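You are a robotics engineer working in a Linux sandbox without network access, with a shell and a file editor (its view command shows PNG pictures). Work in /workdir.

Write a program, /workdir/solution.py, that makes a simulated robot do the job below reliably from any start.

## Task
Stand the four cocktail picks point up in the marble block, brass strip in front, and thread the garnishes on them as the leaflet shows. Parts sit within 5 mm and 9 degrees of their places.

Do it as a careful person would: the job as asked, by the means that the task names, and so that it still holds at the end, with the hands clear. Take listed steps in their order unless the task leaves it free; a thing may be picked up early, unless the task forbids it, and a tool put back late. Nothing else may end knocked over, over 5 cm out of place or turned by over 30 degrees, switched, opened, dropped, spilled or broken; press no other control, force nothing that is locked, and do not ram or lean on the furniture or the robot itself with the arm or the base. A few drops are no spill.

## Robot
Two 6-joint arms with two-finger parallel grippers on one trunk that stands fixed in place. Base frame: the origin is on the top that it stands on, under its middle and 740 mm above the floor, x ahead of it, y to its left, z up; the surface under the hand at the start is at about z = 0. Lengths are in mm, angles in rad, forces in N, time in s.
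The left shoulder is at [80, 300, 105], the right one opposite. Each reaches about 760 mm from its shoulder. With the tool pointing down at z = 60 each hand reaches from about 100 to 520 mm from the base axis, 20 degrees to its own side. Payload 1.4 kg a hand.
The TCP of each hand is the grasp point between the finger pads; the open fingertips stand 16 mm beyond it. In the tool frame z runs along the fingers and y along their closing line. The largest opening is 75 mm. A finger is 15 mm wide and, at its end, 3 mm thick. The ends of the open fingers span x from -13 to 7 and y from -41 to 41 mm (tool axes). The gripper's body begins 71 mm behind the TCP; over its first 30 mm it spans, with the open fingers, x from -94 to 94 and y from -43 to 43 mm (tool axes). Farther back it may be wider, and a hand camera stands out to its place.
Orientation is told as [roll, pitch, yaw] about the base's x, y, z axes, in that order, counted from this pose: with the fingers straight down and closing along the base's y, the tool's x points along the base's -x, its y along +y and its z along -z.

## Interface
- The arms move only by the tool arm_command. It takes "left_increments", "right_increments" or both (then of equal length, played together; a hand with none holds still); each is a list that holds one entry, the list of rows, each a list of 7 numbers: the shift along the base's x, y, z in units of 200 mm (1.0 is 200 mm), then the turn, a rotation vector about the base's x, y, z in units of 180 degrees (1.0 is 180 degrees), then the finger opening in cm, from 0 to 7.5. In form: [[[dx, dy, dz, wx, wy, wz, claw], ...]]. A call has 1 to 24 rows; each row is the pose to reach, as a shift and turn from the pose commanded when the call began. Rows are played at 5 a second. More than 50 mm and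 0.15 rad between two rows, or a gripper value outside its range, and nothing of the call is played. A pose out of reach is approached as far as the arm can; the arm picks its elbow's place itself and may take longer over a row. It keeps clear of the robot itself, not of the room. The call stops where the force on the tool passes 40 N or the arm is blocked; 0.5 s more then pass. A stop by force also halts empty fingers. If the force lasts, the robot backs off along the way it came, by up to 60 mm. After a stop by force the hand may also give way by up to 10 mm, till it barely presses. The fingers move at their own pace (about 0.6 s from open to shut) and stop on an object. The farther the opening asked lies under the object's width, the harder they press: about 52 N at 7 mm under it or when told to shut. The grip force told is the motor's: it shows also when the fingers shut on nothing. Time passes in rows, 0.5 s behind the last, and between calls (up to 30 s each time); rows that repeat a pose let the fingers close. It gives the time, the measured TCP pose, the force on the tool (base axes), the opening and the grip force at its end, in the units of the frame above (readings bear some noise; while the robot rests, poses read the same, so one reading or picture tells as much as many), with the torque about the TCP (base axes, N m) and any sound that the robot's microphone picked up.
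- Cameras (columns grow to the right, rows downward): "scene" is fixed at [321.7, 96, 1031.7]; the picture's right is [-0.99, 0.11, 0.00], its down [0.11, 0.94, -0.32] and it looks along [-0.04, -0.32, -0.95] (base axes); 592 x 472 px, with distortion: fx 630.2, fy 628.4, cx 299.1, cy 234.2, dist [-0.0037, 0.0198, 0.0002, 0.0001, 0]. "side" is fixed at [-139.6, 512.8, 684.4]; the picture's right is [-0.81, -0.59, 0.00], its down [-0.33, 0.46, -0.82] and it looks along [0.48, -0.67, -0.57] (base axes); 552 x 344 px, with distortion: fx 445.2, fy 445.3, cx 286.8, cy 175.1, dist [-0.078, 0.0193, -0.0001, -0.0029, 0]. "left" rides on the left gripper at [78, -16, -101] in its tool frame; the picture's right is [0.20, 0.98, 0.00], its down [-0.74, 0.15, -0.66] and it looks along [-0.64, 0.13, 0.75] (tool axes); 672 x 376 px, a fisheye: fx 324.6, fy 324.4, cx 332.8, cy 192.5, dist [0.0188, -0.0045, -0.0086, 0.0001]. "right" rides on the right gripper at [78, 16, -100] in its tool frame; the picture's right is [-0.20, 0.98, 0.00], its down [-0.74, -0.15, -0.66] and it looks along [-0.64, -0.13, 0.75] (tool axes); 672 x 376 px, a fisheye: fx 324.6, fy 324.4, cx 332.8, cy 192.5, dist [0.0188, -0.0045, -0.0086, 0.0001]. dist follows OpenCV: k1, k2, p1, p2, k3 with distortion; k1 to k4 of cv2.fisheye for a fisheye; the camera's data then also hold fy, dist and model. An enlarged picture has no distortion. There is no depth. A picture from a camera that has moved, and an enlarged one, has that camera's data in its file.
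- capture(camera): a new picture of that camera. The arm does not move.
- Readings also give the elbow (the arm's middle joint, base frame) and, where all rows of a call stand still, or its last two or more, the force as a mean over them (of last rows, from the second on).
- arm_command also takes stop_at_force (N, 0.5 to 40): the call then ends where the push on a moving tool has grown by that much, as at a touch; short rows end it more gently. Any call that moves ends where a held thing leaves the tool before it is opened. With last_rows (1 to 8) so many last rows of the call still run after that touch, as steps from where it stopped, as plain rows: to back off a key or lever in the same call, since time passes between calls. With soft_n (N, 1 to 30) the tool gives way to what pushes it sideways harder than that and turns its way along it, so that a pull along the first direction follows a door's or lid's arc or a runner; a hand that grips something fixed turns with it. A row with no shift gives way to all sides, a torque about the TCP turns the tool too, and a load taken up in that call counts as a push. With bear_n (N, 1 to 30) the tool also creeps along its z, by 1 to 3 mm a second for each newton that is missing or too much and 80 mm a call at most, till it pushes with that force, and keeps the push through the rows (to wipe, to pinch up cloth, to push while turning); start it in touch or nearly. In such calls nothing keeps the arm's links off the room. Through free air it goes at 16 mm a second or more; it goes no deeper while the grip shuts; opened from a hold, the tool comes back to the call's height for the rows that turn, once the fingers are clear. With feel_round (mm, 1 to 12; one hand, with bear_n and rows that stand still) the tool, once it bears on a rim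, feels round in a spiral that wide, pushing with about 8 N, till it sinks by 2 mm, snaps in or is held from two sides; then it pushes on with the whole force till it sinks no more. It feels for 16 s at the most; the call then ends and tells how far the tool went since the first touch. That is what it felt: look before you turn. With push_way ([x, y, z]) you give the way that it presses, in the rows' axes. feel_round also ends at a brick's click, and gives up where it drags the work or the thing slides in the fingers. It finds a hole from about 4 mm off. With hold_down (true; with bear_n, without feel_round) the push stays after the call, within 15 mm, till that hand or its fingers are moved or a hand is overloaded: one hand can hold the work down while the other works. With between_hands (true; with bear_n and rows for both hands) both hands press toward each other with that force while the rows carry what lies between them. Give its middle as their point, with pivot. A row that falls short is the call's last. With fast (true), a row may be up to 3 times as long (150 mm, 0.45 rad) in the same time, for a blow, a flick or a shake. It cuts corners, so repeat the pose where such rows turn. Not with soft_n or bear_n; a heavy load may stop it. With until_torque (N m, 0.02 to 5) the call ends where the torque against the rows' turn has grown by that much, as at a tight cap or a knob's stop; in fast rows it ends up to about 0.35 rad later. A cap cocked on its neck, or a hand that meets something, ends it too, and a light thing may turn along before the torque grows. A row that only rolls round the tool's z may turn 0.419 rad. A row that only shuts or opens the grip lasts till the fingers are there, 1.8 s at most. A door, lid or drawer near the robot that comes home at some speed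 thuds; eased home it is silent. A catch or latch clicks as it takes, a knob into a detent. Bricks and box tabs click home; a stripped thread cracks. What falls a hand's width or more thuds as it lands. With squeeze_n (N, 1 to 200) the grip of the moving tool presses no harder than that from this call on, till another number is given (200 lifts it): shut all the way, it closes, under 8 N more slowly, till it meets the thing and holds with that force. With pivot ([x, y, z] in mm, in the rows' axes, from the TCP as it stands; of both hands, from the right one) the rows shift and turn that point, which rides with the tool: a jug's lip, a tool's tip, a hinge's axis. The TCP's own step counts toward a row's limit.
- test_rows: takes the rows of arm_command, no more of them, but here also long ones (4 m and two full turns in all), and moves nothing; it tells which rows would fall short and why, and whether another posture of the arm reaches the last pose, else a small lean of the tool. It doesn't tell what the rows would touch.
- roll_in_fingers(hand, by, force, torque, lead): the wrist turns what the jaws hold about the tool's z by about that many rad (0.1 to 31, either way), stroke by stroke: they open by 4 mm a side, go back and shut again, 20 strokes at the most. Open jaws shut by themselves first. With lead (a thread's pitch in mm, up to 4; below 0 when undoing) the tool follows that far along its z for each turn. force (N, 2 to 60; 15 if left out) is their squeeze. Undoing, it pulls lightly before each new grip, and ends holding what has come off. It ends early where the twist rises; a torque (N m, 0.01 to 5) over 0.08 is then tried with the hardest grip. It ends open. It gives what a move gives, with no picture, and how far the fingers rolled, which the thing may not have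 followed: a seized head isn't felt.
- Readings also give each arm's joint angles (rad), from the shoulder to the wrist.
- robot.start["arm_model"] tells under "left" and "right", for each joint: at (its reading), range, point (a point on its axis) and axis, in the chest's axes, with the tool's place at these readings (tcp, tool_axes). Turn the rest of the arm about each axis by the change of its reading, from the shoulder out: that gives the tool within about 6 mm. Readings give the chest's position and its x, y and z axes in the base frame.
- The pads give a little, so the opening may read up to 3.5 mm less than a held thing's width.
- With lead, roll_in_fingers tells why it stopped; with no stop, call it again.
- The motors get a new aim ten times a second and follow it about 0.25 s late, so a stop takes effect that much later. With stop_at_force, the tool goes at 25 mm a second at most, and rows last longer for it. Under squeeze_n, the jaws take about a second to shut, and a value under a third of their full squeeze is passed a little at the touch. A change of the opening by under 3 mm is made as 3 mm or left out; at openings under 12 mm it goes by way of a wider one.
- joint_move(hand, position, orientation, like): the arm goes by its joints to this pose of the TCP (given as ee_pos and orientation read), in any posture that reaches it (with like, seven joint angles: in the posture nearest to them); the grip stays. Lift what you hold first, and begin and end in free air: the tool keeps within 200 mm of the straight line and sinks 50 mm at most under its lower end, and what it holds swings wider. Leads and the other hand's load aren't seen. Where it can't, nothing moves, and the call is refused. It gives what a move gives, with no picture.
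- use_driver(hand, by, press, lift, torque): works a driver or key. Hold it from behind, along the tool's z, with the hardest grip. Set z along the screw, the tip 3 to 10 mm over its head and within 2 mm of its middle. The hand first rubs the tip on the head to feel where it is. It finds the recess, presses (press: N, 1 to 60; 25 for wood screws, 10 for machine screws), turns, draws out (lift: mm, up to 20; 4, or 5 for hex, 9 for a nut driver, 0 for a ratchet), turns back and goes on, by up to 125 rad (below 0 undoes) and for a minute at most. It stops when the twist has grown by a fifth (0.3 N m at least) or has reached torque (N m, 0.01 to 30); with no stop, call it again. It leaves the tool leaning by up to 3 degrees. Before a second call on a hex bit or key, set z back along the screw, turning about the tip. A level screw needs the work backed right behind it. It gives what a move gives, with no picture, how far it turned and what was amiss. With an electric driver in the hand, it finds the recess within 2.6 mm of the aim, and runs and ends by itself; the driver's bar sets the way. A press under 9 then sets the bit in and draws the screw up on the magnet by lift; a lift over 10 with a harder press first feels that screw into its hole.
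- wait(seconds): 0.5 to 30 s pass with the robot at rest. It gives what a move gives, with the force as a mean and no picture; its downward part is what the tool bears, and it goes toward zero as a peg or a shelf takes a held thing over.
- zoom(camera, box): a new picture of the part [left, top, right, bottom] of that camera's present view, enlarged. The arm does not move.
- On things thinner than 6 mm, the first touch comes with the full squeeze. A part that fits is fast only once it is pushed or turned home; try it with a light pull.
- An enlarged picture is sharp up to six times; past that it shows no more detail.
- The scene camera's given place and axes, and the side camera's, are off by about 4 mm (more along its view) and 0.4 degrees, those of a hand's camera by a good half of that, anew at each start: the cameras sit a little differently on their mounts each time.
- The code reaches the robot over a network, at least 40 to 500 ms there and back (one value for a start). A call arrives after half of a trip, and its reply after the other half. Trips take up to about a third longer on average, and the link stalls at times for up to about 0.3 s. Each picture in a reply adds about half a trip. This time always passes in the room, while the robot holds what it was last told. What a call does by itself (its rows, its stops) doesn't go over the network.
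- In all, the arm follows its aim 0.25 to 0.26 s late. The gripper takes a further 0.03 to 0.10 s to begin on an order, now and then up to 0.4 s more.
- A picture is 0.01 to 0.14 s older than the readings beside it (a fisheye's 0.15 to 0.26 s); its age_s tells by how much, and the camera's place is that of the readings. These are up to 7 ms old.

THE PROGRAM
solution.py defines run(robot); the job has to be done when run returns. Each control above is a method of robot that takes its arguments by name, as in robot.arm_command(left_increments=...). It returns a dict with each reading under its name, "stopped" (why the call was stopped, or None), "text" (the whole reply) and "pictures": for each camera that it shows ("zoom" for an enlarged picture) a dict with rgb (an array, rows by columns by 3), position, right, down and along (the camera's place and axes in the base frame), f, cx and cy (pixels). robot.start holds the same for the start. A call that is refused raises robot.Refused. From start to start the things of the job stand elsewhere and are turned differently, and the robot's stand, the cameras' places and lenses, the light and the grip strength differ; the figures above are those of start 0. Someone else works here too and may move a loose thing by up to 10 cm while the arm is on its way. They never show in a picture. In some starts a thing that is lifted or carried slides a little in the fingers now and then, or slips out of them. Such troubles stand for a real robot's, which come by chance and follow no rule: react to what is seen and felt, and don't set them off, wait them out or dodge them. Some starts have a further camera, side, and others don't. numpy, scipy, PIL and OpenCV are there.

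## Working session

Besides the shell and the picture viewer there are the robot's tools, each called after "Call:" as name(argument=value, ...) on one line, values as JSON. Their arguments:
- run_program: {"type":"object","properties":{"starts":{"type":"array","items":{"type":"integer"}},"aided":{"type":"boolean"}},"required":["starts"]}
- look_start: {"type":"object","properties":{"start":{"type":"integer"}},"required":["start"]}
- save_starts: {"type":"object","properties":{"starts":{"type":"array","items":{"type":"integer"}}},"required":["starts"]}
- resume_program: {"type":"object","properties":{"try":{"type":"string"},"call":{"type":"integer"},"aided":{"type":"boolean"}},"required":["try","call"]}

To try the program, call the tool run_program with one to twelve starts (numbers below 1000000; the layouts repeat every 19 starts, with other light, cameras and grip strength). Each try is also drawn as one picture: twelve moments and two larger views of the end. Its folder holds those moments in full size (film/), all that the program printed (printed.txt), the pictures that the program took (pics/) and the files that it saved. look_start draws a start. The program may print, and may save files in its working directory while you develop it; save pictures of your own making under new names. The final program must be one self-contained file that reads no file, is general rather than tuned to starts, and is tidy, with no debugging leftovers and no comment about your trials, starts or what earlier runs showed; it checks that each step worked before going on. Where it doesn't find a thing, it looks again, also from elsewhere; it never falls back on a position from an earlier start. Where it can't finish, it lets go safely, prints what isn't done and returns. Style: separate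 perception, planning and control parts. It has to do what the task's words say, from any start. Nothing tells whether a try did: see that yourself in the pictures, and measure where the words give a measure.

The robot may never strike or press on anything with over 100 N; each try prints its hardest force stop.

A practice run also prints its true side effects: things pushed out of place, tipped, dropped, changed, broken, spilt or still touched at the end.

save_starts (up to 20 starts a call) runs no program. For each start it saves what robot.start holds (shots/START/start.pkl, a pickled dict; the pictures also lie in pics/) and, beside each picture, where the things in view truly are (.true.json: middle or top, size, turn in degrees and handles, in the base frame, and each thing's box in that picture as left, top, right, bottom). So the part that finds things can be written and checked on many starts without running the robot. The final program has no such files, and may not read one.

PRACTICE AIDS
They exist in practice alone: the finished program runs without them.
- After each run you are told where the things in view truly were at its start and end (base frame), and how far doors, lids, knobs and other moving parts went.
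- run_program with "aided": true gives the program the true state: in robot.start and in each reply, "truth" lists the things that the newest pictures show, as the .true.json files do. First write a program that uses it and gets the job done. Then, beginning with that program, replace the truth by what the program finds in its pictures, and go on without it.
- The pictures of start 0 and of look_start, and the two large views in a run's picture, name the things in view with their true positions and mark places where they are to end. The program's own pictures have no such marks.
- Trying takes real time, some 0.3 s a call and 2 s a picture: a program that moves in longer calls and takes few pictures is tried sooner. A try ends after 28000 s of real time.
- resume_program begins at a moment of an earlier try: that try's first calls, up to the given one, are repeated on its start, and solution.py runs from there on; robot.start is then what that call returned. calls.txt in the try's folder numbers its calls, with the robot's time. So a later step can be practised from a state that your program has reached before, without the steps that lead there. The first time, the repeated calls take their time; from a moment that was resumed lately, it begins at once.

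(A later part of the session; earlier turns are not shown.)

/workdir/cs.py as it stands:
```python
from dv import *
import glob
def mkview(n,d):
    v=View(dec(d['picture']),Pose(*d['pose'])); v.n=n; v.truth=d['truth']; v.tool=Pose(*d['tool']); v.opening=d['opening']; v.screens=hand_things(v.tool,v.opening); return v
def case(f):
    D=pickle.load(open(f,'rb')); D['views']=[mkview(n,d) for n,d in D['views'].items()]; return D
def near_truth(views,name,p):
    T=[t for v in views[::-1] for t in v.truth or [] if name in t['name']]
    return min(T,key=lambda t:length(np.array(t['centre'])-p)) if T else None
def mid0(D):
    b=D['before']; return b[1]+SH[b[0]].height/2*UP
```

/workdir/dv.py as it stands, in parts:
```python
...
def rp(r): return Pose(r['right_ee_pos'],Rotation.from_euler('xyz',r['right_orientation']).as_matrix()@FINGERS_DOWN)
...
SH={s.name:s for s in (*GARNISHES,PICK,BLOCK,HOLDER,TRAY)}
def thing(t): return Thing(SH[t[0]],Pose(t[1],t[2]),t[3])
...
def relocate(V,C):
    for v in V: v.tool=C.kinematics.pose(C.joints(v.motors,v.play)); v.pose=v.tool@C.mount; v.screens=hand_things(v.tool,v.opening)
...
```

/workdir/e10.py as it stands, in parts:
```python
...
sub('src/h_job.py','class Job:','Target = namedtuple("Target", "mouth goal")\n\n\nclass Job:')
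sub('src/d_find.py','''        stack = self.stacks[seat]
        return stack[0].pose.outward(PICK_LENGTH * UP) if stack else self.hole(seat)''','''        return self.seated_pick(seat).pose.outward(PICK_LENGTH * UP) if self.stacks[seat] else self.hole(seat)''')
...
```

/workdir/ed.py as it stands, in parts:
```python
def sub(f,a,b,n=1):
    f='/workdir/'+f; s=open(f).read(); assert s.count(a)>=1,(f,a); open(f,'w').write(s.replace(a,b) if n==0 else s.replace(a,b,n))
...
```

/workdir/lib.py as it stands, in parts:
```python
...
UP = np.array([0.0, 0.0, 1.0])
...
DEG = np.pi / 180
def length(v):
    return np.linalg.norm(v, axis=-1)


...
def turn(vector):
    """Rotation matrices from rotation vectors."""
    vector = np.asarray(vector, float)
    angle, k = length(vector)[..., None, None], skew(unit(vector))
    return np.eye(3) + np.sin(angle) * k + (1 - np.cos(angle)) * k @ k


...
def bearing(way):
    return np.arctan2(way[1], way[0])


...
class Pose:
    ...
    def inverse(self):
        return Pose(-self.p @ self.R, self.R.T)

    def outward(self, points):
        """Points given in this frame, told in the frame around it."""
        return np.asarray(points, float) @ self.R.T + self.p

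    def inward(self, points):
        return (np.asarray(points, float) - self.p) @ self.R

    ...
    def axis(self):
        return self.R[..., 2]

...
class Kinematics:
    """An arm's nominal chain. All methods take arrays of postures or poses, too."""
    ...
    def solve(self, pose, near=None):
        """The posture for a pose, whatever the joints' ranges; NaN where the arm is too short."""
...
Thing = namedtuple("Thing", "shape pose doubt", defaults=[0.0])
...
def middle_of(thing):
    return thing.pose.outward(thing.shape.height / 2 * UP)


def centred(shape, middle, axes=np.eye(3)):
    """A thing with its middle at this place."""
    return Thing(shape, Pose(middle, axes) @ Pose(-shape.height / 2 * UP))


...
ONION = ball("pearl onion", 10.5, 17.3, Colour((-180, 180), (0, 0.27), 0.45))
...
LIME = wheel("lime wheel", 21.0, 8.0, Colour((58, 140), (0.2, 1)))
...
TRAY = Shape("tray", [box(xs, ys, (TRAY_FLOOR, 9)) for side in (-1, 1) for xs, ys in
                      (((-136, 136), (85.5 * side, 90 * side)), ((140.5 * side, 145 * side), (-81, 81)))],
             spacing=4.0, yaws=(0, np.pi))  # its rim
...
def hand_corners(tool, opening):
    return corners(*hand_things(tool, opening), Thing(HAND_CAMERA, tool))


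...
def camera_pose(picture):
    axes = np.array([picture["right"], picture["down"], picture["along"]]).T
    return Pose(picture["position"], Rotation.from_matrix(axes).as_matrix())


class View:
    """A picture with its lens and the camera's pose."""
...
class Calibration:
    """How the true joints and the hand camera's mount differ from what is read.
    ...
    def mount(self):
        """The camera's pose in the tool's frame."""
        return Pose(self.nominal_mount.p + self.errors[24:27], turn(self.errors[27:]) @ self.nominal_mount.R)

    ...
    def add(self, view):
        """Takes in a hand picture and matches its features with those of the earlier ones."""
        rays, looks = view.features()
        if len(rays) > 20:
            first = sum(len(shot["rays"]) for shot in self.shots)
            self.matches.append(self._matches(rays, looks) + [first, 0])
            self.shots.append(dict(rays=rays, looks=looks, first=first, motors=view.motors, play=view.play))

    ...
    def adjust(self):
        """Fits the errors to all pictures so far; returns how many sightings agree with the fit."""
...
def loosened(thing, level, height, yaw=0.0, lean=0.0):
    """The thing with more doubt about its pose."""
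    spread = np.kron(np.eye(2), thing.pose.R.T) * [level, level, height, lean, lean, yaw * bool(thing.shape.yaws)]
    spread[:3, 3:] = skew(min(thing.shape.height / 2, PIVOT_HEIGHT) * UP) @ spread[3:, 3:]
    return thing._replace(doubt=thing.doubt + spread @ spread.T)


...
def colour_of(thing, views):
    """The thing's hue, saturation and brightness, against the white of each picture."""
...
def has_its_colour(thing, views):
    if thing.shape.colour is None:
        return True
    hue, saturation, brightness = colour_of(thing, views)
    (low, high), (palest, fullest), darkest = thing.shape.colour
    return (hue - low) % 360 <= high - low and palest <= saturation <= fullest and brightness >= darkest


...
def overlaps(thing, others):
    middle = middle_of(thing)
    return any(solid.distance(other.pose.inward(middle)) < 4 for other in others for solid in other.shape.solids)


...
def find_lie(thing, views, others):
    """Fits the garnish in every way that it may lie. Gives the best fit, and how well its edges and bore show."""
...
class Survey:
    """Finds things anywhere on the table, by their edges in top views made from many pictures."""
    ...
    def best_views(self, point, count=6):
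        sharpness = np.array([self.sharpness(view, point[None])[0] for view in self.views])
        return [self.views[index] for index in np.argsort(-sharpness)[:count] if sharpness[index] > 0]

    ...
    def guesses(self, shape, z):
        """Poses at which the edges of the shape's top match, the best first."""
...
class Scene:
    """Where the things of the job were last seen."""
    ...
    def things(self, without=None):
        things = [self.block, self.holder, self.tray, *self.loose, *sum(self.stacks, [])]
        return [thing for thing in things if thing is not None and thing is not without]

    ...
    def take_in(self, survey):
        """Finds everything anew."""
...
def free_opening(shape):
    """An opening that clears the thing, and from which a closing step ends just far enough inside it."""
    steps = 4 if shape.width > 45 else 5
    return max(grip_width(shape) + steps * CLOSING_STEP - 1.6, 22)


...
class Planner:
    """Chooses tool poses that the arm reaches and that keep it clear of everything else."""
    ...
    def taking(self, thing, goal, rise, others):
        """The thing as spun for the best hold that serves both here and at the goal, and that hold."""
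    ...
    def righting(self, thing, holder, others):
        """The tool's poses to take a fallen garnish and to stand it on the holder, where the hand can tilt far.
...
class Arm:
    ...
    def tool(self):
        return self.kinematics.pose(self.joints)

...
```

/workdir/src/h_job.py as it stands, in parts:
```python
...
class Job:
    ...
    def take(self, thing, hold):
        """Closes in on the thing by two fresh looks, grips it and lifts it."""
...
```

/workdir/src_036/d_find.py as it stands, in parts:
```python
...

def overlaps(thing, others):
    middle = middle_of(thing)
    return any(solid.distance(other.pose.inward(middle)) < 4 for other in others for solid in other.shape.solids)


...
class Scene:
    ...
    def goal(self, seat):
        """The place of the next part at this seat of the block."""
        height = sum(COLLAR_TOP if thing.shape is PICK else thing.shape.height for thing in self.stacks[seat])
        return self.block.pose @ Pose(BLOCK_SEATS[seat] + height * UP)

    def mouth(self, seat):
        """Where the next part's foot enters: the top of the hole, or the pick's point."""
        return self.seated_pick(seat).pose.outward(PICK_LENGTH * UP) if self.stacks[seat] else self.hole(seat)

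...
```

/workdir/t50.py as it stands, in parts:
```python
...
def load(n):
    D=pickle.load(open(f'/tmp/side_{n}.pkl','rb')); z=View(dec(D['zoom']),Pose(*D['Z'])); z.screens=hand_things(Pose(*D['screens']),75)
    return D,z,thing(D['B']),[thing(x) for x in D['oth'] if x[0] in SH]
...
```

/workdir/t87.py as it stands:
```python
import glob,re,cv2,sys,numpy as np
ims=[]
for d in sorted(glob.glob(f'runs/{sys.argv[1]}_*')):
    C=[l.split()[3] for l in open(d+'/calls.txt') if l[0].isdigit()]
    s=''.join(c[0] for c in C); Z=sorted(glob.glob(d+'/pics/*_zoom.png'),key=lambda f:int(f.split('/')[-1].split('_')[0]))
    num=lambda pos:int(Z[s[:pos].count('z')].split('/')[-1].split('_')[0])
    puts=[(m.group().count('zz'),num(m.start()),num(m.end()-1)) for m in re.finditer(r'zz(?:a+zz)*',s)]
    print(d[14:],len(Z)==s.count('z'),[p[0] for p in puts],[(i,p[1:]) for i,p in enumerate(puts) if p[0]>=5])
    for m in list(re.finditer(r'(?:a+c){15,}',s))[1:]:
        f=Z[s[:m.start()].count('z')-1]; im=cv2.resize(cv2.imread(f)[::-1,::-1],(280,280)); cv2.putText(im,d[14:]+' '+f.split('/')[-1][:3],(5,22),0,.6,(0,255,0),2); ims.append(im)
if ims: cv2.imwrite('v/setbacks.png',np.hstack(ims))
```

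Call:
run_program(starts=[621635,68026,32905,295984,408475,101763,199352,428137,208200,771304])

```text
start 621635: the program ran to its end; ended at 1073 s after 587 calls; force stops 0; side effects: none; picture: runs/036_start621635/film.png
truly, at the start (base frame, mm): marble pick block middle [462.0, -127.0, 17.0], turned -84.0 degrees; steel cocktail pick middle [216.0, -337.0, 64.0], turned -92.0 degrees; red cherry middle [253.0, -193.0, 14.0], turned -84.0 degrees; orange wheel middle [314.0, -235.0, 8.0], turned -84.0 degrees; red cherry middle [242.0, -83.0, 14.0], turned -84.0 degrees; steel cocktail pick middle [261.0, -339.0, 64.0], turned -92.0 degrees; candied ginger middle [250.0, -250.0, 11.0], turned -84.0 degrees; lime wheel middle [189.0, -144.0, 8.0], turned -84.0 degrees; red cherry middle [201.0, -255.0, 14.0], turned -84.0 degrees; steel cocktail pick middle [306.0, -341.0, 64.0], turned -92.0 degrees; green olive middle [178.0, -32.0, 16.0], turned -84.0 degrees; pearl onion middle [252.0, -138.0, 13.0], turned -84.0 degrees; green olive middle [312.0, -162.0, 16.0], turned -84.0 degrees; steel cocktail pick middle [351.0, -342.0, 64.0], turned -92.0 degrees; pineapple cube middle [228.0, -27.0, 13.0], turned -84.0 degrees; orange wheel middle [293.0, -30.0, 8.0], turned -84.0 degrees
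truly, at the end (base frame, mm): marble pick block middle [462.0, -127.0, 17.0], turned -84.0 degrees; steel cocktail pick middle [479.0, -219.0, 68.0], turned -48.0 degrees; red cherry middle [466.0, -96.0, 84.0], turned -102.0 degrees; orange wheel middle [479.0, -218.0, 75.0], turned -108.0 degrees; red cherry middle [460.0, -34.0, 90.0], turned -123.0 degrees; steel cocktail pick middle [473.0, -157.0, 68.0], turned -86.0 degrees; candied ginger middle [467.0, -95.0, 60.0], turned -175.0 degrees; lime wheel middle [466.0, -96.0, 70.0], turned -11.0 degrees; red cherry middle [479.0, -219.0, 89.0], turned -146.0 degrees; steel cocktail pick middle [467.0, -96.0, 68.0], turned -78.0 degrees; green olive middle [472.0, -158.0, 65.0], turned -132.0 degrees; pearl onion middle [473.0, -157.0, 86.0], turned -132.0 degrees; green olive middle [473.0, -157.0, 106.0], turned -116.0 degrees; steel cocktail pick middle [460.0, -35.0, 68.0], turned -63.0 degrees; pineapple cube middle [480.0, -219.0, 62.0], turned -174.0 degrees; orange wheel middle [460.0, -35.0, 76.0], turned -116.0 degrees
Setback: the cherry is not seen where it should be

start 68026: the program ran to its end; ended at 760 s after 516 calls; force stops 0; side effects: none; picture: runs/036_start68026/film.png
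truly, at the start (base frame, mm): marble pick block middle [406.0, -72.0, 17.0], turned -97.0 degrees; steel cocktail pick middle [238.0, -346.0, 64.0], turned -87.0 degrees; red cherry middle [231.0, -126.0, 14.0], turned -93.0 degrees; orange wheel middle [285.0, -177.0, 8.0], turned -93.0 degrees; red cherry middle [238.0, -16.0, 14.0], turned -93.0 degrees; steel cocktail pick middle [283.0, -344.0, 64.0], turned -87.0 degrees; candied ginger middle [220.0, -182.0, 11.0], turned -93.0 degrees; lime wheel middle [177.0, -67.0, 8.0], turned -93.0 degrees; red cherry middle [170.0, -179.0, 14.0], turned -93.0 degrees; steel cocktail pick middle [328.0, -341.0, 64.0], turned -87.0 degrees; green olive middle [183.0, 45.0, 16.0], turned -93.0 degrees; pearl onion middle [240.0, -71.0, 13.0], turned -93.0 degrees; green olive middle [295.0, -104.0, 16.0], turned -93.0 degrees; steel cocktail pick middle [373.0, -339.0, 64.0], turned -87.0 degrees; pineapple cube middle [233.0, 42.0, 13.0], turned -93.0 degrees; orange wheel middle [298.0, 29.0, 8.0], turned -93.0 degrees
truly, at the end (base frame, mm): marble pick block middle [406.0, -72.0, 17.0], turned -97.0 degrees; steel cocktail pick middle [402.0, -166.0, 68.0], turned -57.0 degrees; red cherry middle [417.0, -43.0, 84.0], turned -138.0 degrees; orange wheel middle [401.0, -165.0, 75.0], turned -142.0 degrees; red cherry middle [424.0, 18.0, 90.0], turned -138.0 degrees; steel cocktail pick middle [410.0, -105.0, 68.0], turned -86.0 degrees; candied ginger middle [417.0, -43.0, 60.0], turned 173.0 degrees; lime wheel middle [417.0, -43.0, 70.0], turned -70.0 degrees; red cherry middle [401.0, -165.0, 89.0], turned 148.0 degrees; steel cocktail pick middle [418.0, -43.0, 68.0], turned -79.0 degrees; green olive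 middle [409.0, -105.0, 65.0], turned -175.0 degrees; pearl onion middle [410.0, -105.0, 86.0], turned -153.0 degrees; green olive middle [410.0, -104.0, 106.0], turned -138.0 degrees; steel cocktail pick middle [425.0, 19.0, 68.0], turned -64.0 degrees; pineapple cube middle [402.0, -165.0, 62.0], turned 173.0 degrees; orange wheel middle [425.0, 19.0, 76.0], turned -135.0 degrees

start 32905: the program ran to its end; ended at 724 s after 497 calls; force stops 0; side effects: none; picture: runs/036_start32905/film.png
truly, at the start (base frame, mm): marble pick block middle [460.0, -154.0, 17.0], turned -86.0 degrees; steel cocktail pick middle [253.0, -338.0, 64.0], turned -93.0 degrees; red cherry middle [242.0, -185.0, 14.0], turned -91.0 degrees; orange wheel middle [298.0, -233.0, 8.0], turned -91.0 degrees; red cherry middle [244.0, -75.0, 14.0], turned -91.0 degrees; steel cocktail pick middle [298.0, -340.0, 64.0], turned -93.0 degrees; candied ginger middle [233.0, -242.0, 11.0], turned -91.0 degrees; lime wheel middle [185.0, -129.0, 8.0], turned -91.0 degrees; red cherry middle [183.0, -241.0, 14.0], turned -91.0 degrees; steel cocktail pick middle [343.0, -342.0, 64.0], turned -93.0 degrees; green olive middle [186.0, -17.0, 16.0], turned -91.0 degrees; pearl onion middle [248.0, -130.0, 13.0], turned -91.0 degrees; green olive middle [304.0, -160.0, 16.0], turned -91.0 degrees; steel cocktail pick middle [388.0, -344.0, 64.0], turned -93.0 degrees; pineapple cube middle [236.0, -18.0, 13.0], turned -91.0 degrees; orange wheel middle [301.0, -27.0, 8.0], turned -91.0 degrees
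truly, at the end (base frame, mm): marble pick block middle [460.0, -154.0, 17.0], turned -86.0 degrees; steel cocktail pick middle [473.0, -246.0, 68.0], turned -66.0 degrees; red cherry middle [464.0, -124.0, 84.0], turned -104.0 degrees; orange wheel middle [472.0, -247.0, 75.0], turned -110.0 degrees; red cherry middle [460.0, -62.0, 90.0], turned -140.0 degrees; steel cocktail pick middle [469.0, -185.0, 68.0], turned -88.0 degrees; candied ginger middle [464.0, -123.0, 60.0], turned -87.0 degrees; lime wheel middle [464.0, -123.0, 70.0], turned -27.0 degrees; red cherry middle [471.0, -246.0, 89.0], turned 167.0 degrees; steel cocktail pick middle [465.0, -123.0, 68.0], turned -81.0 degrees; green olive middle [468.0, -185.0, 65.0], turned -170.0 degrees; pearl onion middle [468.0, -185.0, 86.0], turned -139.0 degrees; green olive middle [469.0, -185.0, 106.0], turned -125.0 degrees; steel cocktail pick middle [461.0, -61.0, 68.0], turned -75.0 degrees; pineapple cube middle [473.0, -246.0, 62.0], turned -176.0 degrees; orange wheel middle [460.0, -61.0, 76.0], turned -125.0 degrees

start 295984: the program ran to its end; ended at 810 s after 496 calls; force stops 0; side effects: none; picture: runs/036_start295984/film.png
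truly, at the start (base frame, mm): marble pick block middle [452.0, -173.0, 17.0], turned -85.0 degrees; steel cocktail pick middle [277.0, -367.0, 64.0], turned -91.0 degrees; red cherry middle [270.0, -174.0, 14.0], turned -86.0 degrees; orange wheel middle [330.0, -218.0, 8.0], turned -86.0 degrees; red cherry middle [261.0, -65.0, 14.0], turned -86.0 degrees; steel cocktail pick middle [322.0, -368.0, 64.0], turned -91.0 degrees; candied ginger middle [266.0, -232.0, 11.0], turned -86.0 degrees; lime wheel middle [207.0, -124.0, 8.0], turned -86.0 degrees; red cherry middle [216.0, -236.0, 14.0], turned -86.0 degrees; steel cocktail pick middle [367.0, -369.0, 64.0], turned -91.0 degrees; green olive middle [199.0, -12.0, 16.0], turned -86.0 degrees; pearl onion middle [270.0, -119.0, 13.0], turned -86.0 degrees; green olive middle [329.0, -144.0, 16.0], turned -86.0 degrees; steel cocktail pick middle [412.0, -370.0, 64.0], turned -91.0 degrees; pineapple cube middle [249.0, -8.0, 13.0], turned -86.0 degrees; orange wheel middle [314.0, -12.0, 8.0], turned -86.0 degrees
truly, at the end (base frame, mm): marble pick block middle [452.0, -173.0, 17.0], turned -85.0 degrees; steel cocktail pick middle [467.0, -265.0, 68.0], turned -86.0 degrees; red cherry middle [456.0, -142.0, 84.0], turned -111.0 degrees; orange wheel middle [467.0, -264.0, 75.0], turned -111.0 degrees; red cherry middle [452.0, -80.0, 90.0], turned -132.0 degrees; steel cocktail pick middle [462.0, -204.0, 68.0], turned -87.0 degrees; candied ginger middle [456.0, -143.0, 60.0], turned -85.0 degrees; lime wheel middle [457.0, -143.0, 70.0], turned -66.0 degrees; red cherry middle [466.0, -265.0, 89.0], turned -87.0 degrees; steel cocktail pick middle [458.0, -142.0, 68.0], turned -87.0 degrees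; green olive middle [463.0, -204.0, 65.0], turned -164.0 degrees; pearl onion middle [461.0, -203.0, 86.0], turned -126.0 degrees; green olive middle [461.0, -203.0, 106.0], turned -118.0 degrees; steel cocktail pick middle [452.0, -80.0, 68.0], turned -79.0 degrees; pineapple cube middle [467.0, -264.0, 62.0], turned -176.0 degrees; orange wheel middle [451.0, -79.0, 76.0], turned -126.0 degrees

start 408475: the program ran to its end; ended at 1021 s after 560 calls; force stops 0; side effects: none; picture: runs/036_start408475/film.png
truly, at the start (base frame, mm): marble pick block middle [384.0, -96.0, 17.0], turned -92.0 degrees; steel cocktail pick middle [272.0, -316.0, 64.0], turned -102.0 degrees; red cherry middle [201.0, -127.0, 14.0], turned -95.0 degrees; orange wheel middle [253.0, -179.0, 8.0], turned -95.0 degrees; red cherry middle [210.0, -17.0, 14.0], turned -95.0 degrees; steel cocktail pick middle [316.0, -325.0, 64.0], turned -102.0 degrees; candied ginger middle [188.0, -183.0, 11.0], turned -95.0 degrees; lime wheel middle [148.0, -67.0, 8.0], turned -95.0 degrees; red cherry middle [138.0, -178.0, 14.0], turned -95.0 degrees; steel cocktail pick middle [360.0, -335.0, 64.0], turned -102.0 degrees; green olive middle [158.0, 45.0, 16.0], turned -95.0 degrees; pearl onion middle [211.0, -72.0, 13.0], turned -95.0 degrees; green olive middle [265.0, -107.0, 16.0], turned -95.0 degrees; steel cocktail pick middle [404.0, -344.0, 64.0], turned -102.0 degrees; pineapple cube middle [207.0, 40.0, 13.0], turned -95.0 degrees; orange wheel middle [271.0, 26.0, 8.0], turned -95.0 degrees
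truly, at the end (base frame, mm): marble pick block middle [384.0, -96.0, 17.0], turned -92.0 degrees; steel cocktail pick middle [389.0, -190.0, 68.0], turned -89.0 degrees; red cherry middle [201.0, -127.0, 14.0], turned -95.0 degrees; orange wheel middle [253.0, -179.0, 8.0], turned -95.0 degrees; red cherry middle [210.0, -17.0, 14.0], turned -95.0 degrees; steel cocktail pick middle [391.0, -128.0, 68.0], turned -105.0 degrees; candied ginger middle [392.0, -65.0, 60.0], turned 179.0 degrees; lime wheel middle [299.0, -83.0, 11.0], turned 13.0 degrees; red cherry middle [138.0, -178.0, 14.0], turned -95.0 degrees; steel cocktail pick middle [392.0, -66.0, 68.0], turned -98.0 degrees; green olive middle [390.0, -127.0, 65.0], turned -174.0 degrees; pearl onion middle [211.0, -72.0, 13.0], turned -95.0 degrees; green olive middle [265.0, -107.0, 16.0], turned -95.0 degrees; steel cocktail pick middle [394.0, -4.0, 68.0], turned -90.0 degrees; pineapple cube middle [388.0, -190.0, 62.0], turned 179.0 degrees; orange wheel middle [393.0, -3.0, 76.0], turned -127.0 degrees
Setback: the lime wheel is not seen where it should be
Setback: the arm was stopped on its way
The lime wheel has left the fingers
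Setback: no lime wheel is seen that can be gripped
Setback: no lime wheel is seen that can be gripped
Setback: no lime wheel is seen that can be gripped
Setback: no lime wheel is seen that can be gripped
Not done: the lime wheel at seat 2
Not done: the pearl onion at seat 3
Not done: the orange wheel at seat 4
Not done: the cherry at seat 1
Not done: the cherry at seat 2
Not done: the olive at seat 3
Not done: the cherry at seat 4

start 101763: the program ran to its end; ended at 722 s after 487 calls; force stops 0; side effects: none; picture: runs/036_start101763/film.png
truly, at the start (base frame, mm): marble pick block middle [450.0, -135.0, 17.0], turned -98.0 degrees; steel cocktail pick middle [167.0, -330.0, 64.0], turned -91.0 degrees; red cherry middle [250.0, -180.0, 14.0], turned -94.0 degrees; orange wheel middle [303.0, -231.0, 8.0], turned -94.0 degrees; red cherry middle [257.0, -70.0, 14.0], turned -94.0 degrees; steel cocktail pick middle [212.0, -330.0, 64.0], turned -91.0 degrees; candied ginger middle [238.0, -236.0, 11.0], turned -94.0 degrees; lime wheel middle [195.0, -121.0, 8.0], turned -94.0 degrees; red cherry middle [188.0, -233.0, 14.0], turned -94.0 degrees; steel cocktail pick middle [257.0, -331.0, 64.0], turned -91.0 degrees; green olive middle [203.0, -9.0, 16.0], turned -94.0 degrees; pearl onion middle [258.0, -125.0, 13.0], turned -94.0 degrees; green olive middle [313.0, -159.0, 16.0], turned -94.0 degrees; steel cocktail pick middle [302.0, -331.0, 64.0], turned -91.0 degrees; pineapple cube middle [252.0, -13.0, 13.0], turned -94.0 degrees; orange wheel middle [317.0, -26.0, 8.0], turned -94.0 degrees
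truly, at the end (base frame, mm): marble pick block middle [450.0, -135.0, 17.0], turned -98.0 degrees; steel cocktail pick middle [445.0, -228.0, 68.0], turned -18.0 degrees; red cherry middle [461.0, -107.0, 84.0], turned -164.0 degrees; orange wheel middle [444.0, -228.0, 75.0], turned -126.0 degrees; red cherry middle [470.0, -45.0, 90.0], turned -141.0 degrees; steel cocktail pick middle [453.0, -167.0, 68.0], turned -62.0 degrees; candied ginger middle [461.0, -107.0, 60.0], turned -98.0 degrees; lime wheel middle [462.0, -107.0, 70.0], turned -35.0 degrees; red cherry middle [444.0, -228.0, 89.0], turned 167.0 degrees; steel cocktail pick middle [462.0, -106.0, 68.0], turned -85.0 degrees; green olive middle [453.0, -168.0, 65.0], turned -164.0 degrees; pearl onion middle [453.0, -167.0, 86.0], turned -156.0 degrees; green olive middle [453.0, -167.0, 106.0], turned -134.0 degrees; steel cocktail pick middle [470.0, -44.0, 68.0], turned -77.0 degrees; pineapple cube middle [444.0, -228.0, 62.0], turned 172.0 degrees; orange wheel middle [469.0, -44.0, 76.0], turned -135.0 degrees

start 199352: the program ran to its end; ended at 934 s after 581 calls; force stops 0; side effects: none; picture: runs/036_start199352/film.png
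truly, at the start (base frame, mm): marble pick block middle [459.0, -173.0, 17.0], turned -94.0 degrees; steel cocktail pick middle [241.0, -356.0, 64.0], turned -81.0 degrees; red cherry middle [251.0, -186.0, 14.0], turned -80.0 degrees; orange wheel middle [316.0, -223.0, 8.0], turned -80.0 degrees; red cherry middle [232.0, -78.0, 14.0], turned -80.0 degrees; steel cocktail pick middle [285.0, -348.0, 64.0], turned -81.0 degrees; candied ginger middle [253.0, -244.0, 11.0], turned -80.0 degrees; lime wheel middle [184.0, -142.0, 8.0], turned -80.0 degrees; red cherry middle [204.0, -252.0, 14.0], turned -80.0 degrees; steel cocktail pick middle [330.0, -341.0, 64.0], turned -81.0 degrees; green olive middle [164.0, -32.0, 16.0], turned -80.0 degrees; pearl onion middle [246.0, -131.0, 13.0], turned -80.0 degrees; green olive middle [308.0, -150.0, 16.0], turned -80.0 degrees; steel cocktail pick middle [374.0, -334.0, 64.0], turned -81.0 degrees; pineapple cube middle [214.0, -23.0, 13.0], turned -80.0 degrees; orange wheel middle [279.0, -20.0, 8.0], turned -80.0 degrees
truly, at the end (base frame, mm): marble pick block middle [459.0, -173.0, 17.0], turned -94.0 degrees; steel cocktail pick middle [460.0, -266.0, 68.0], turned -53.0 degrees; red cherry middle [468.0, -144.0, 84.0], turned -100.0 degrees; orange wheel middle [461.0, -266.0, 75.0], turned -109.0 degrees; red cherry middle [473.0, -82.0, 90.0], turned -130.0 degrees; steel cocktail pick middle [464.0, -206.0, 68.0], turned -85.0 degrees; candied ginger middle [469.0, -144.0, 60.0], turned 176.0 degrees; lime wheel middle [469.0, -143.0, 70.0], turned -31.0 degrees; red cherry middle [459.0, -266.0, 89.0], turned -85.0 degrees; steel cocktail pick middle [469.0, -144.0, 68.0], turned -79.0 degrees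; green olive middle [463.0, -205.0, 65.0], turned -168.0 degrees; pearl onion middle [465.0, -206.0, 86.0], turned -137.0 degrees; green olive middle [465.0, -206.0, 106.0], turned -115.0 degrees; steel cocktail pick middle [473.0, -82.0, 68.0], turned -78.0 degrees; pineapple cube middle [459.0, -267.0, 62.0], turned 176.0 degrees; orange wheel middle [473.0, -81.0, 76.0], turned -129.0 degrees

start 428137: the program ran to its end; ended at 807 s after 511 calls; force stops 0; side effects: none; picture: runs/036_start428137/film.png
truly, at the start (base frame, mm): marble pick block middle [441.0, -162.0, 17.0], turned -86.0 degrees; steel cocktail pick middle [327.0, -440.0, 64.0], turned -68.0 degrees; red cherry middle [269.0, -173.0, 14.0], turned -89.0 degrees; orange wheel middle [327.0, -220.0, 8.0], turned -89.0 degrees; red cherry middle [267.0, -63.0, 14.0], turned -89.0 degrees; steel cocktail pick middle [368.0, -424.0, 64.0], turned -68.0 degrees; candied ginger middle [263.0, -230.0, 11.0], turned -89.0 degrees; lime wheel middle [210.0, -120.0, 8.0], turned -89.0 degrees; red cherry middle [213.0, -232.0, 14.0], turned -89.0 degrees; steel cocktail pick middle [410.0, -407.0, 64.0], turned -68.0 degrees; green olive middle [208.0, -8.0, 16.0], turned -89.0 degrees; pearl onion middle [273.0, -118.0, 13.0], turned -89.0 degrees; green olive middle [331.0, -147.0, 16.0], turned -89.0 degrees; steel cocktail pick middle [452.0, -391.0, 64.0], turned -68.0 degrees; pineapple cube middle [258.0, -6.0, 13.0], turned -89.0 degrees; orange wheel middle [323.0, -14.0, 8.0], turned -89.0 degrees
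truly, at the end (base frame, mm): marble pick block middle [441.0, -162.0, 17.0], turned -86.0 degrees; steel cocktail pick middle [455.0, -255.0, 68.0], turned -49.0 degrees; red cherry middle [446.0, -131.0, 84.0], turned -122.0 degrees; orange wheel middle [456.0, -255.0, 75.0], turned -123.0 degrees; red cherry middle [442.0, -70.0, 90.0], turned -129.0 degrees; steel cocktail pick middle [451.0, -192.0, 68.0], turned -28.0 degrees; candied ginger middle [447.0, -130.0, 60.0], turned -88.0 degrees; lime wheel middle [448.0, -131.0, 70.0], turned -62.0 degrees; red cherry middle [455.0, -255.0, 89.0], turned -84.0 degrees; steel cocktail pick middle [447.0, -131.0, 68.0], turned -78.0 degrees; green olive middle [450.0, -192.0, 65.0], turned -170.0 degrees; pearl onion middle [449.0, -192.0, 86.0], turned -127.0 degrees; green olive middle [450.0, -192.0, 106.0], turned -123.0 degrees; steel cocktail pick middle [443.0, -70.0, 68.0], turned -72.0 degrees; pineapple cube middle [455.0, -255.0, 62.0], turned -176.0 degrees; orange wheel middle [443.0, -69.0, 76.0], turned -122.0 degrees

start 208200: the program ran to its end; ended at 687 s after 501 calls; force stops 0; side effects: none; picture: runs/036_start208200/film.png
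truly, at the start (base frame, mm): marble pick block middle [437.0, -143.0, 17.0], turned -87.0 degrees; steel cocktail pick middle [311.0, -381.0, 64.0], turned -84.0 degrees; red cherry middle [256.0, -181.0, 14.0], turned -95.0 degrees; orange wheel middle [308.0, -234.0, 8.0], turned -95.0 degrees; red cherry middle [266.0, -72.0, 14.0], turned -95.0 degrees; steel cocktail pick middle [356.0, -377.0, 64.0], turned -84.0 degrees; candied ginger middle [242.0, -237.0, 11.0], turned -95.0 degrees; lime wheel middle [203.0, -121.0, 8.0], turned -95.0 degrees; red cherry middle [193.0, -233.0, 14.0], turned -95.0 degrees; steel cocktail pick middle [401.0, -372.0, 64.0], turned -84.0 degrees; green olive middle [214.0, -10.0, 16.0], turned -95.0 degrees; pearl onion middle [266.0, -127.0, 13.0], turned -95.0 degrees; green olive middle [320.0, -162.0, 16.0], turned -95.0 degrees; steel cocktail pick middle [445.0, -367.0, 64.0], turned -84.0 degrees; pineapple cube middle [264.0, -14.0, 13.0], turned -95.0 degrees; orange wheel middle [327.0, -29.0, 8.0], turned -95.0 degrees
truly, at the end (base frame, mm): marble pick block middle [437.0, -143.0, 17.0], turned -87.0 degrees; steel cocktail pick middle [449.0, -235.0, 68.0], turned -81.0 degrees; red cherry middle [444.0, -112.0, 84.0], turned -136.0 degrees; orange wheel middle [450.0, -234.0, 75.0], turned -116.0 degrees; red cherry middle [440.0, -52.0, 90.0], turned -146.0 degrees; steel cocktail pick middle [446.0, -174.0, 68.0], turned -81.0 degrees; candied ginger middle [442.0, -112.0, 60.0], turned -88.0 degrees; lime wheel middle [444.0, -113.0, 70.0], turned -64.0 degrees; red cherry middle [448.0, -235.0, 89.0], turned -108.0 degrees; steel cocktail pick middle [443.0, -112.0, 68.0], turned -81.0 degrees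; green olive middle [447.0, -174.0, 65.0], turned -169.0 degrees; pearl onion middle [446.0, -174.0, 86.0], turned -144.0 degrees; green olive middle [446.0, -175.0, 106.0], turned -130.0 degrees; steel cocktail pick middle [440.0, -50.0, 68.0], turned -74.0 degrees; pineapple cube middle [450.0, -234.0, 62.0], turned -179.0 degrees; orange wheel middle [441.0, -50.0, 76.0], turned -123.0 degrees

start 771304: the program ran to its end; ended at 741 s after 520 calls; force stops 0; side effects: none; picture: runs/036_start771304/film.png
truly, at the start (base frame, mm): marble pick block middle [450.0, -135.0, 17.0], turned -98.0 degrees; steel cocktail pick middle [167.0, -330.0, 64.0], turned -91.0 degrees; red cherry middle [250.0, -180.0, 14.0], turned -94.0 degrees; orange wheel middle [303.0, -231.0, 8.0], turned -94.0 degrees; red cherry middle [257.0, -70.0, 14.0], turned -94.0 degrees; steel cocktail pick middle [212.0, -330.0, 64.0], turned -91.0 degrees; candied ginger middle [238.0, -236.0, 11.0], turned -94.0 degrees; lime wheel middle [195.0, -121.0, 8.0], turned -94.0 degrees; red cherry middle [188.0, -233.0, 14.0], turned -94.0 degrees; steel cocktail pick middle [257.0, -331.0, 64.0], turned -91.0 degrees; green olive middle [203.0, -9.0, 16.0], turned -94.0 degrees; pearl onion middle [258.0, -125.0, 13.0], turned -94.0 degrees; green olive middle [313.0, -159.0, 16.0], turned -94.0 degrees; steel cocktail pick middle [302.0, -331.0, 64.0], turned -91.0 degrees; pineapple cube middle [252.0, -13.0, 13.0], turned -94.0 degrees; orange wheel middle [317.0, -26.0, 8.0], turned -94.0 degrees
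truly, at the end (base frame, mm): marble pick block middle [450.0, -135.0, 17.0], turned -98.0 degrees; steel cocktail pick middle [445.0, -228.0, 68.0], turned -18.0 degrees; red cherry middle [462.0, -105.0, 84.0], turned -164.0 degrees; orange wheel middle [446.0, -229.0, 75.0], turned -126.0 degrees; red cherry middle [469.0, -45.0, 90.0], turned -140.0 degrees; steel cocktail pick middle [453.0, -167.0, 68.0], turned -61.0 degrees; candied ginger middle [460.0, -106.0, 60.0], turned -98.0 degrees; lime wheel middle [462.0, -107.0, 70.0], turned -27.0 degrees; red cherry middle [444.0, -228.0, 89.0], turned 167.0 degrees; steel cocktail pick middle [462.0, -106.0, 68.0], turned -85.0 degrees; green olive middle [453.0, -167.0, 65.0], turned -171.0 degrees; pearl onion middle [454.0, -167.0, 86.0], turned -155.0 degrees; green olive middle [452.0, -167.0, 106.0], turned -134.0 degrees; steel cocktail pick middle [470.0, -44.0, 68.0], turned -77.0 degrees; pineapple cube middle [445.0, -228.0, 62.0], turned 173.0 degrees; orange wheel middle [470.0, -43.0, 76.0], turned -126.0 degrees
```

```bash
cd /workdir; python3 t87.py 036; ls runs/036_start408475/pics | grep right.png | tr '\n' ' ' | sed 's/_right.png//g'; echo; cat runs/036_start408475/pics/$(ls runs/036_start408475/pics | grep right.json | tail -1) | tr -d ' \n' | cut -c1-600; echo; cat t85.py
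```

```text
101763 True [3, 3, 3, 3, 3, 3, 3, 3, 3, 3, 3, 3, 3, 5, 3, 3] [(13, (458, 473))]
199352 True [6, 3, 4, 6, 3, 3, 3, 6, 5, 3, 3, 3, 3, 3, 3, 3] [(0, (69, 105)), (3, (210, 233)), (7, (350, 380)), (8, (400, 418))]
208200 True [3, 3, 3, 3, 3, 4, 3, 3, 3, 3, 3, 3, 3, 3, 3, 3] []
295984 True [3, 3, 3, 3, 4, 3, 3, 3, 3, 3, 3, 3, 3, 3, 3, 3] []
32905 True [3, 3, 3, 3, 3, 4, 3, 3, 5, 3, 3, 3, 3, 3, 3, 3] [(8, (309, 326))]
408475 True [3, 6, 3, 3, 3, 3, 3, 3, 3] [(1, (99, 136))]
428137 True [3, 3, 6, 3, 3, 3, 3, 4, 3, 3, 3, 3, 3, 3, 3, 3] [(2, (142, 170))]
621635 True [4, 3, 3, 3, 3, 3, 3, 3, 3, 3, 3, 3, 3, 3, 3, 3] []
68026 True [3, 3, 3, 3, 3, 3, 3, 3, 3, 3, 3, 3, 3, 3, 4, 3] []
771304 True [3, 3, 3, 3, 3, 4, 3, 3, 5, 3, 3, 3, 3, 3, 3, 3] [(8, (337, 354))]
000 003 006 008 011 013 017 019 022 024 027 029 032 034 037 039 042 044 046 371 373 375 378 380 383 385 387 389 391 393 396 398 400 402 404 406 408 440 442 444 446 449 452 454 456 458 460 462 464 466 468 471 473 475 477 484 486 488 490 492 495 497 499 501 503 506 508 510 512 514 516 518 520 527 529 531 533 535 538 540 542 544 546 548 550 553 555 557 559 561 563 569 571 573 575 577 580 582 584 586 588 590 592 594 596 598 601 603 605 
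{"position":[222.6,-167.4,212.9],"right":[-0.3893,0.9138,0.1158],"down":[0.324,0.0182,0.9459],"along":[0.8623,0.4057,-0.3032],"f":324.6,"cx":332.8,"cy":192.5,"fy":324.4,"dist":[0.0188,-0.0045,-0.0086,0.0001],"model":"fisheye","age_s":0.171}

# full take_in on recorded surveys; compare the strays with the truth
from cs import *
import re
def run_case(f):
    D=case(f); S=Survey(D['views']); sc=Scene(); sc.stacks=[[None]*c for c in D['counts']]; st=int(f.split('_')[2])
    first=[np.array(t['centre']) for t in truth(st) if t['centre'][2]<17 and 'block' not in t['name']]
    first.append(None); sc.laid_out=[]
    def is_stray(thing):
        if sc.laid_out: return Scene.is_stray(sc,thing)
        return not any(length((p-thing.pose.p)[:2])<16 for p in first[:-1])
    sc.is_stray=is_stray
    t0=time.time(); sc.take_in(S); out=[]
    for t in sc.loose:
        if Scene.is_stray(sc,t):
            m=middle_of(t); T=near_truth(D['views'],t.shape.name,m); le=round(np.arccos(abs(t.pose.axis[2]))/DEG)
            ok=T and length(np.array(T['centre'])-m)<20
            out.append(f"{t.shape.name[:3]} {m.round()} lean {le}/"+(str(min(T['tilt'],180-T['tilt'])) if ok else 'NOTRUE'))
    print(f[8:-4],f'{time.time()-t0:.0f}s',' | '.join(out),'LACK' if any(sc._lacking(s) for s in GARNISHES) else '',[s.name for s in GARNISHES if sc._lacking(s)] or '',flush=True)
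for a in sys.argv[1:]: run_case(glob.glob(f'cases/s_*{a}.pkl')[0])
```

View /workdir/runs/036_start408475/film.png

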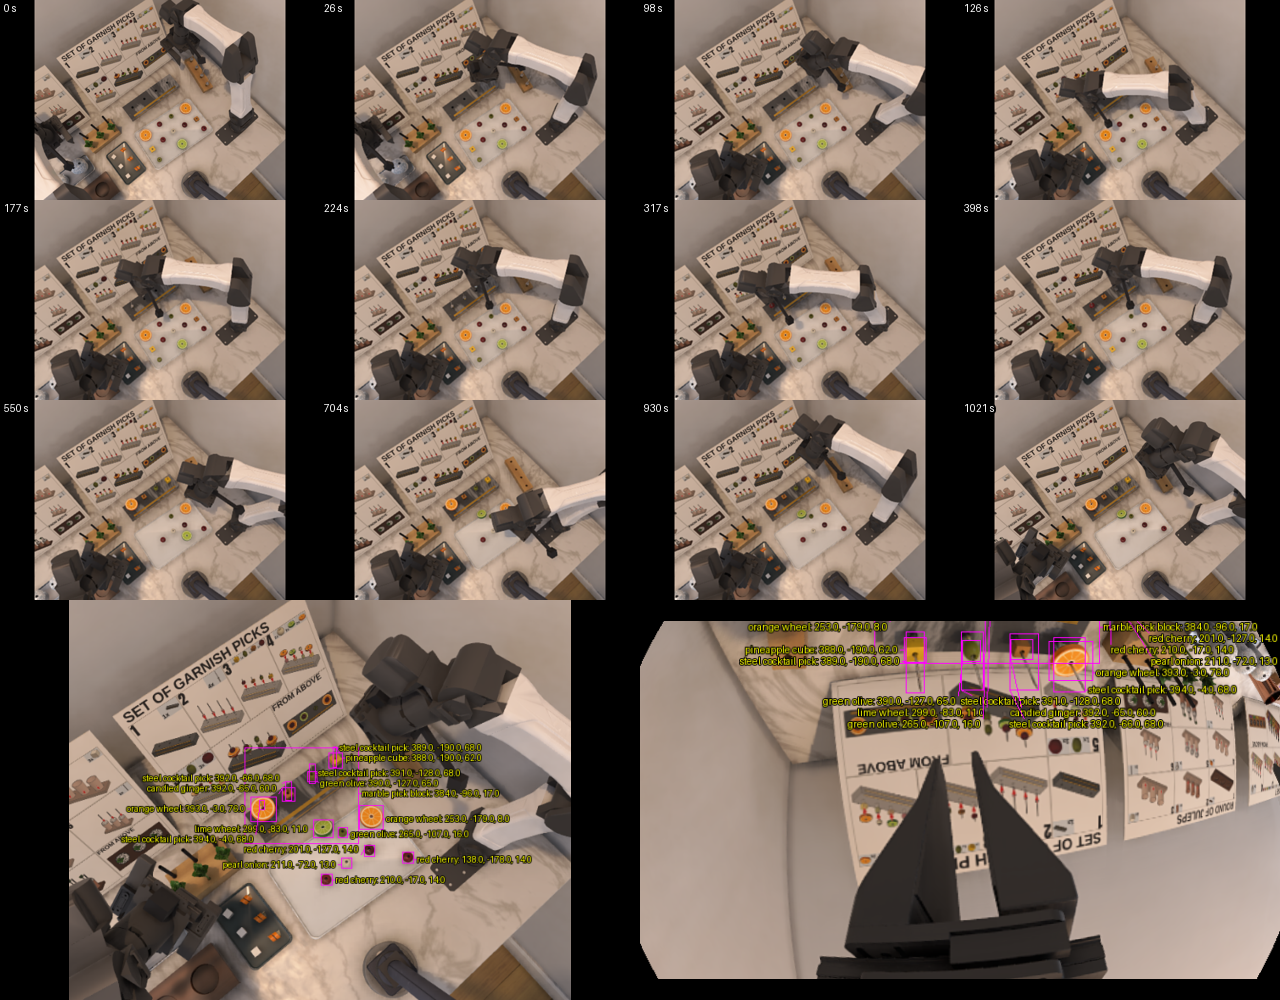

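```bash
cd /workdir && cat > t88.py <<'E'
# rebuild survey cases from a run without a log
from cs import *
run,st,counts=sys.argv[1],int(sys.argv[2]),eval(sys.argv[3]); d=f'runs/{run}_start{st}/pics'
start=pickle.load(open(f'shots/{st%19}/start.pkl','rb')); K=Kinematics(start,'right'); mount=rp(start).inverse()@camera_pose(start['pictures']['right'])
V=[]; qp=K.home
for f in sorted(glob.glob(d+'/*_right.png'))[1:]:
    p=json.load(open(f[:-3]+'json')); p['rgb']=cv2.imread(f)[:,:,::-1].copy(); v=View(p); v.pic=dict(p,rgb=np.fromfile(f,np.uint8)); v.n=int(f.split('/')[-1][:3])
    v.motors=K.solve(camera_pose(p)@mount.inverse()); v.play=np.clip((v.motors-qp)/Calibration.PLAY,-1,1); qp=v.motors; v.opening=14; V.append(v)
C=Calibration(K,mount)
for v in V[:18]: C.add(v)
print(C.adjust()); relocate(V,C)
for k in range(36,len(V),18):
    W=V[k:k+18]; pickle.dump(dict(views={v.n:dict(picture=v.pic,truth=None,pose=(v.pose.p,v.pose.R),tool=(v.tool.p,v.tool.R),opening=14) for v in W},counts=counts),open(f'cases/s_{run}_{st}_{W[-1].n}.pkl','wb')); print(W[-1].n)
pickle.dump((C.errors,C.landmarks),open(f'cases/c_{st}.pkl','wb'))
E
python3 t88.py 036 408475 "[3,2,2,2]" && cat > t89.py <<'E'
from cs import *
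import lib
f=glob.glob(f'cases/s_*{sys.argv[1]}.pkl')[0]; D=case(f); S=Survey(D['views']); sh=SH[sys.argv[2]]; m=np.array(eval(sys.argv[3]),float)
sc=Scene(); sc.stacks=[[None]*c for c in D['counts']]; sc._find_strays=lambda *a:None; sc.take_in(S); table=sc.holder.pose.p[2]
print('table',table,[len(s) for s in sc.stacks],[(t.shape.name[:3],t.pose.p.round()) for t in sc.loose])
known=[t for t in sc.things() if t.shape is not sh or length(t.pose.p-m)>25]
for i,pose in enumerate(islice(S.guesses(sh,table+float(sys.argv[4])),60)):
    if length((pose.p-m)[:2])<20:
        views=S.best_views(pose.outward(sh.height*UP)); th=loosened(Thing(sh,pose),2,2.5,2/sh.radius); r,su=find_lie(th,views,known)
        print(i,pose.p,'overlap',overlaps(th,known),'colour',has_its_colour(th,views),colour_of(th,views),'fit',middle_of(r),round(np.arccos(r.pose.axis[2])/DEG),round(su,2),'overlap',[o.shape.name for o in known if overlaps(r,[o])])
E
python3 t89.py 408475_477 "lime wheel" "(299,-83,11)" 2
```

```text
5055
477
520
563
605
table -3.51201024706801 [3, 2, 2, 2] [('ora', array([ 255., -180.,    2.])), ('che', array([ 203., -127.,    3.])), ('che', array([213., -17.,   2.])), ('che', array([ 140., -179.,    3.])), ('oli', array([ 267., -108.,    2.])), ('pea', array([213., -72.,   2.]))]
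1 [302.5  -81.25  -1.51] overlap True colour True [73.11  0.56  0.92] fit [301.49 -83.74   8.11] 24 0.87 overlap ['tray']
7 [301.25 -91.25  -1.51] overlap True colour True [70.38  0.51  0.78] fit [301.53 -83.74   8.06] 24 0.87 overlap ['tray']
13 [313.75 -85.    -1.51] overlap False colour True [70.05  0.47  0.87] fit [301.58 -83.59   7.85] 24 0.87 overlap ['tray']
52 [292.5  -82.5   -1.51] overlap True colour True [73.04  0.43  0.76] fit [301.55 -83.69   7.95] 24 0.87 overlap ['tray']
58 [297.5  -72.5   -1.51] overlap True colour True [74.66  0.5   0.92] fit [301.71 -83.52   7.68] 24 0.91 overlap ['tray']
```

```bash
cd /workdir && python3 - <<'E'
from ed import sub
sub('src/d_find.py','''def overlaps(thing, others):
    middle = middle_of(thing)
''','''def overlaps(thing, others):
    """Whether the thing's middle lies in another thing. Any but the onion may come to rest across the tray's rim."""
    middle, others = middle_of(thing), [other for other in others if other.shape is not TRAY or thing.shape is ONION]
''')
E
python3 build.py && cat > t90.py <<'E'
from cs import *
start=pickle.load(open(f'shots/{408475%19}/start.pkl','rb')); K=Kinematics(start,'right'); C=Calibration(K,rp(start).inverse()@camera_pose(start['pictures']['right'])); C.errors,C.landmarks=pickle.load(open('cases/c_408475.pkl','rb')); P=Planner(C)
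tl=lambda T: np.arctan2((turn(T.yaw*UP).T@T.axis)[0],-T.axis[2])/DEG
def plan(th,sc,oth,seat=1):
    p=P.taking(th,sc.goal(seat),(sc.mouth(seat)-sc.goal(seat).p)[2]+30,oth)
    if p: g=p[0].pose@p[1].inverse(); return f'take({g.yaw/DEG:.0f},{tl(g):.0f},roll {np.arcsin(g.R[2,1])/DEG:.0f}) low {hand_corners(g,free_opening(th.shape))[:,2].min()-table:.1f}'
    p=P.righting(th,sc.holder,oth)
    if p: g,e=p; return f'right({g.yaw/DEG:.0f},{tl(g):.0f}) lean {np.arccos(abs((e.R@g.R.T@th.pose.axis)[2]))/DEG:.0f} low {hand_corners(g,free_opening(th.shape))[:,2].min()-table:.1f}'
for n in (477,520):
    D=case(f'cases/s_036_408475_{n}.pkl'); sc=Scene(); sc.stacks=[[None]*c for c in D['counts']]; sc.laid_out=[np.array(p,float) for p in [(255,-180,2),(203,-127,3),(213,-17,2),(140,-179,3),(267,-108,2),(213,-72,2)]]; sc.take_in(Survey(D['views'])); table=sc.tray.pose.p[2]
    th=[t for t in sc.loose if t.shape is LIME][0]; oth=sc.things(without=th); print(middle_of(th),th.pose.axis,sc.tray.pose.inward(middle_of(th)),plan(th,sc,oth))
for x,y in ((0,1),(-90,1),(90,1),(0,-1),(60,-1)):
    for out,lean,z in ((-4,24,11),(-12,10,11),(8,35,14)):
        way=sc.tray.pose.R[:,1]*y*np.sign(out); th=centred(LIME,sc.tray.pose.outward([x,y*(86+out),z]),turn(np.cross(UP,way)*lean*DEG))
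        print(middle_of(th).round(),lean,round(bearing(way)/DEG),plan(th,sc,[o for o in oth if length(o.pose.p-th.pose.p)>45]))
E
python3 t90.py
```

```text
[301.55 -83.69   7.95] [ 0.41 -0.03  0.91] [ -1.51 -92.75   9.51] take(43,26,roll 18) low -0.7
[301.64 -83.57   8.13] [ 0.4  -0.04  0.92] [ -2.39 -92.98  12.17] take(31,17,roll 15) low 1.2
[128. -64.  10.] 24 -5 take(74,24,roll 24) low -2.1
[136. -65.  10.] 10 -5 take(75,25,roll 10) low 4.6
[116. -63.  13.] 35 175 right(175,30) lean 10 low 9.0
[ 119. -154.    9.] 24 -5 take(107,37,roll 22) low -2.5
[ 127. -155.    9.] 10 -5 take(120,35,roll 8) low 4.6
[ 107. -153.   12.] 35 175 take(47,44,roll -29) low -2.6
[136.  25.  10.] 24 -5 take(74,24,roll 24) low -1.5
[144.  24.  10.] 10 -5 take(75,25,roll 10) low 5.2
[124.  26.  14.] 35 175 right(175,35) lean 15 low 9.6
[291. -80.   7.] 24 175 take(35,42,roll -16) low -1.4
[283. -79.   7.] 10 175 take(45,33,roll -8) low 3.2
[303. -81.  10.] 35 -5 take(-7,6,roll -1) low 10.8
[297. -20.   8.] 24 175 take(42,40,roll -18) low -2.0
[289. -20.   8.] 10 175 take(52,32,roll -8) low 3.3
[309. -22.  10.] 35 -5 right(-5,15) lean 0 low 7.1
```

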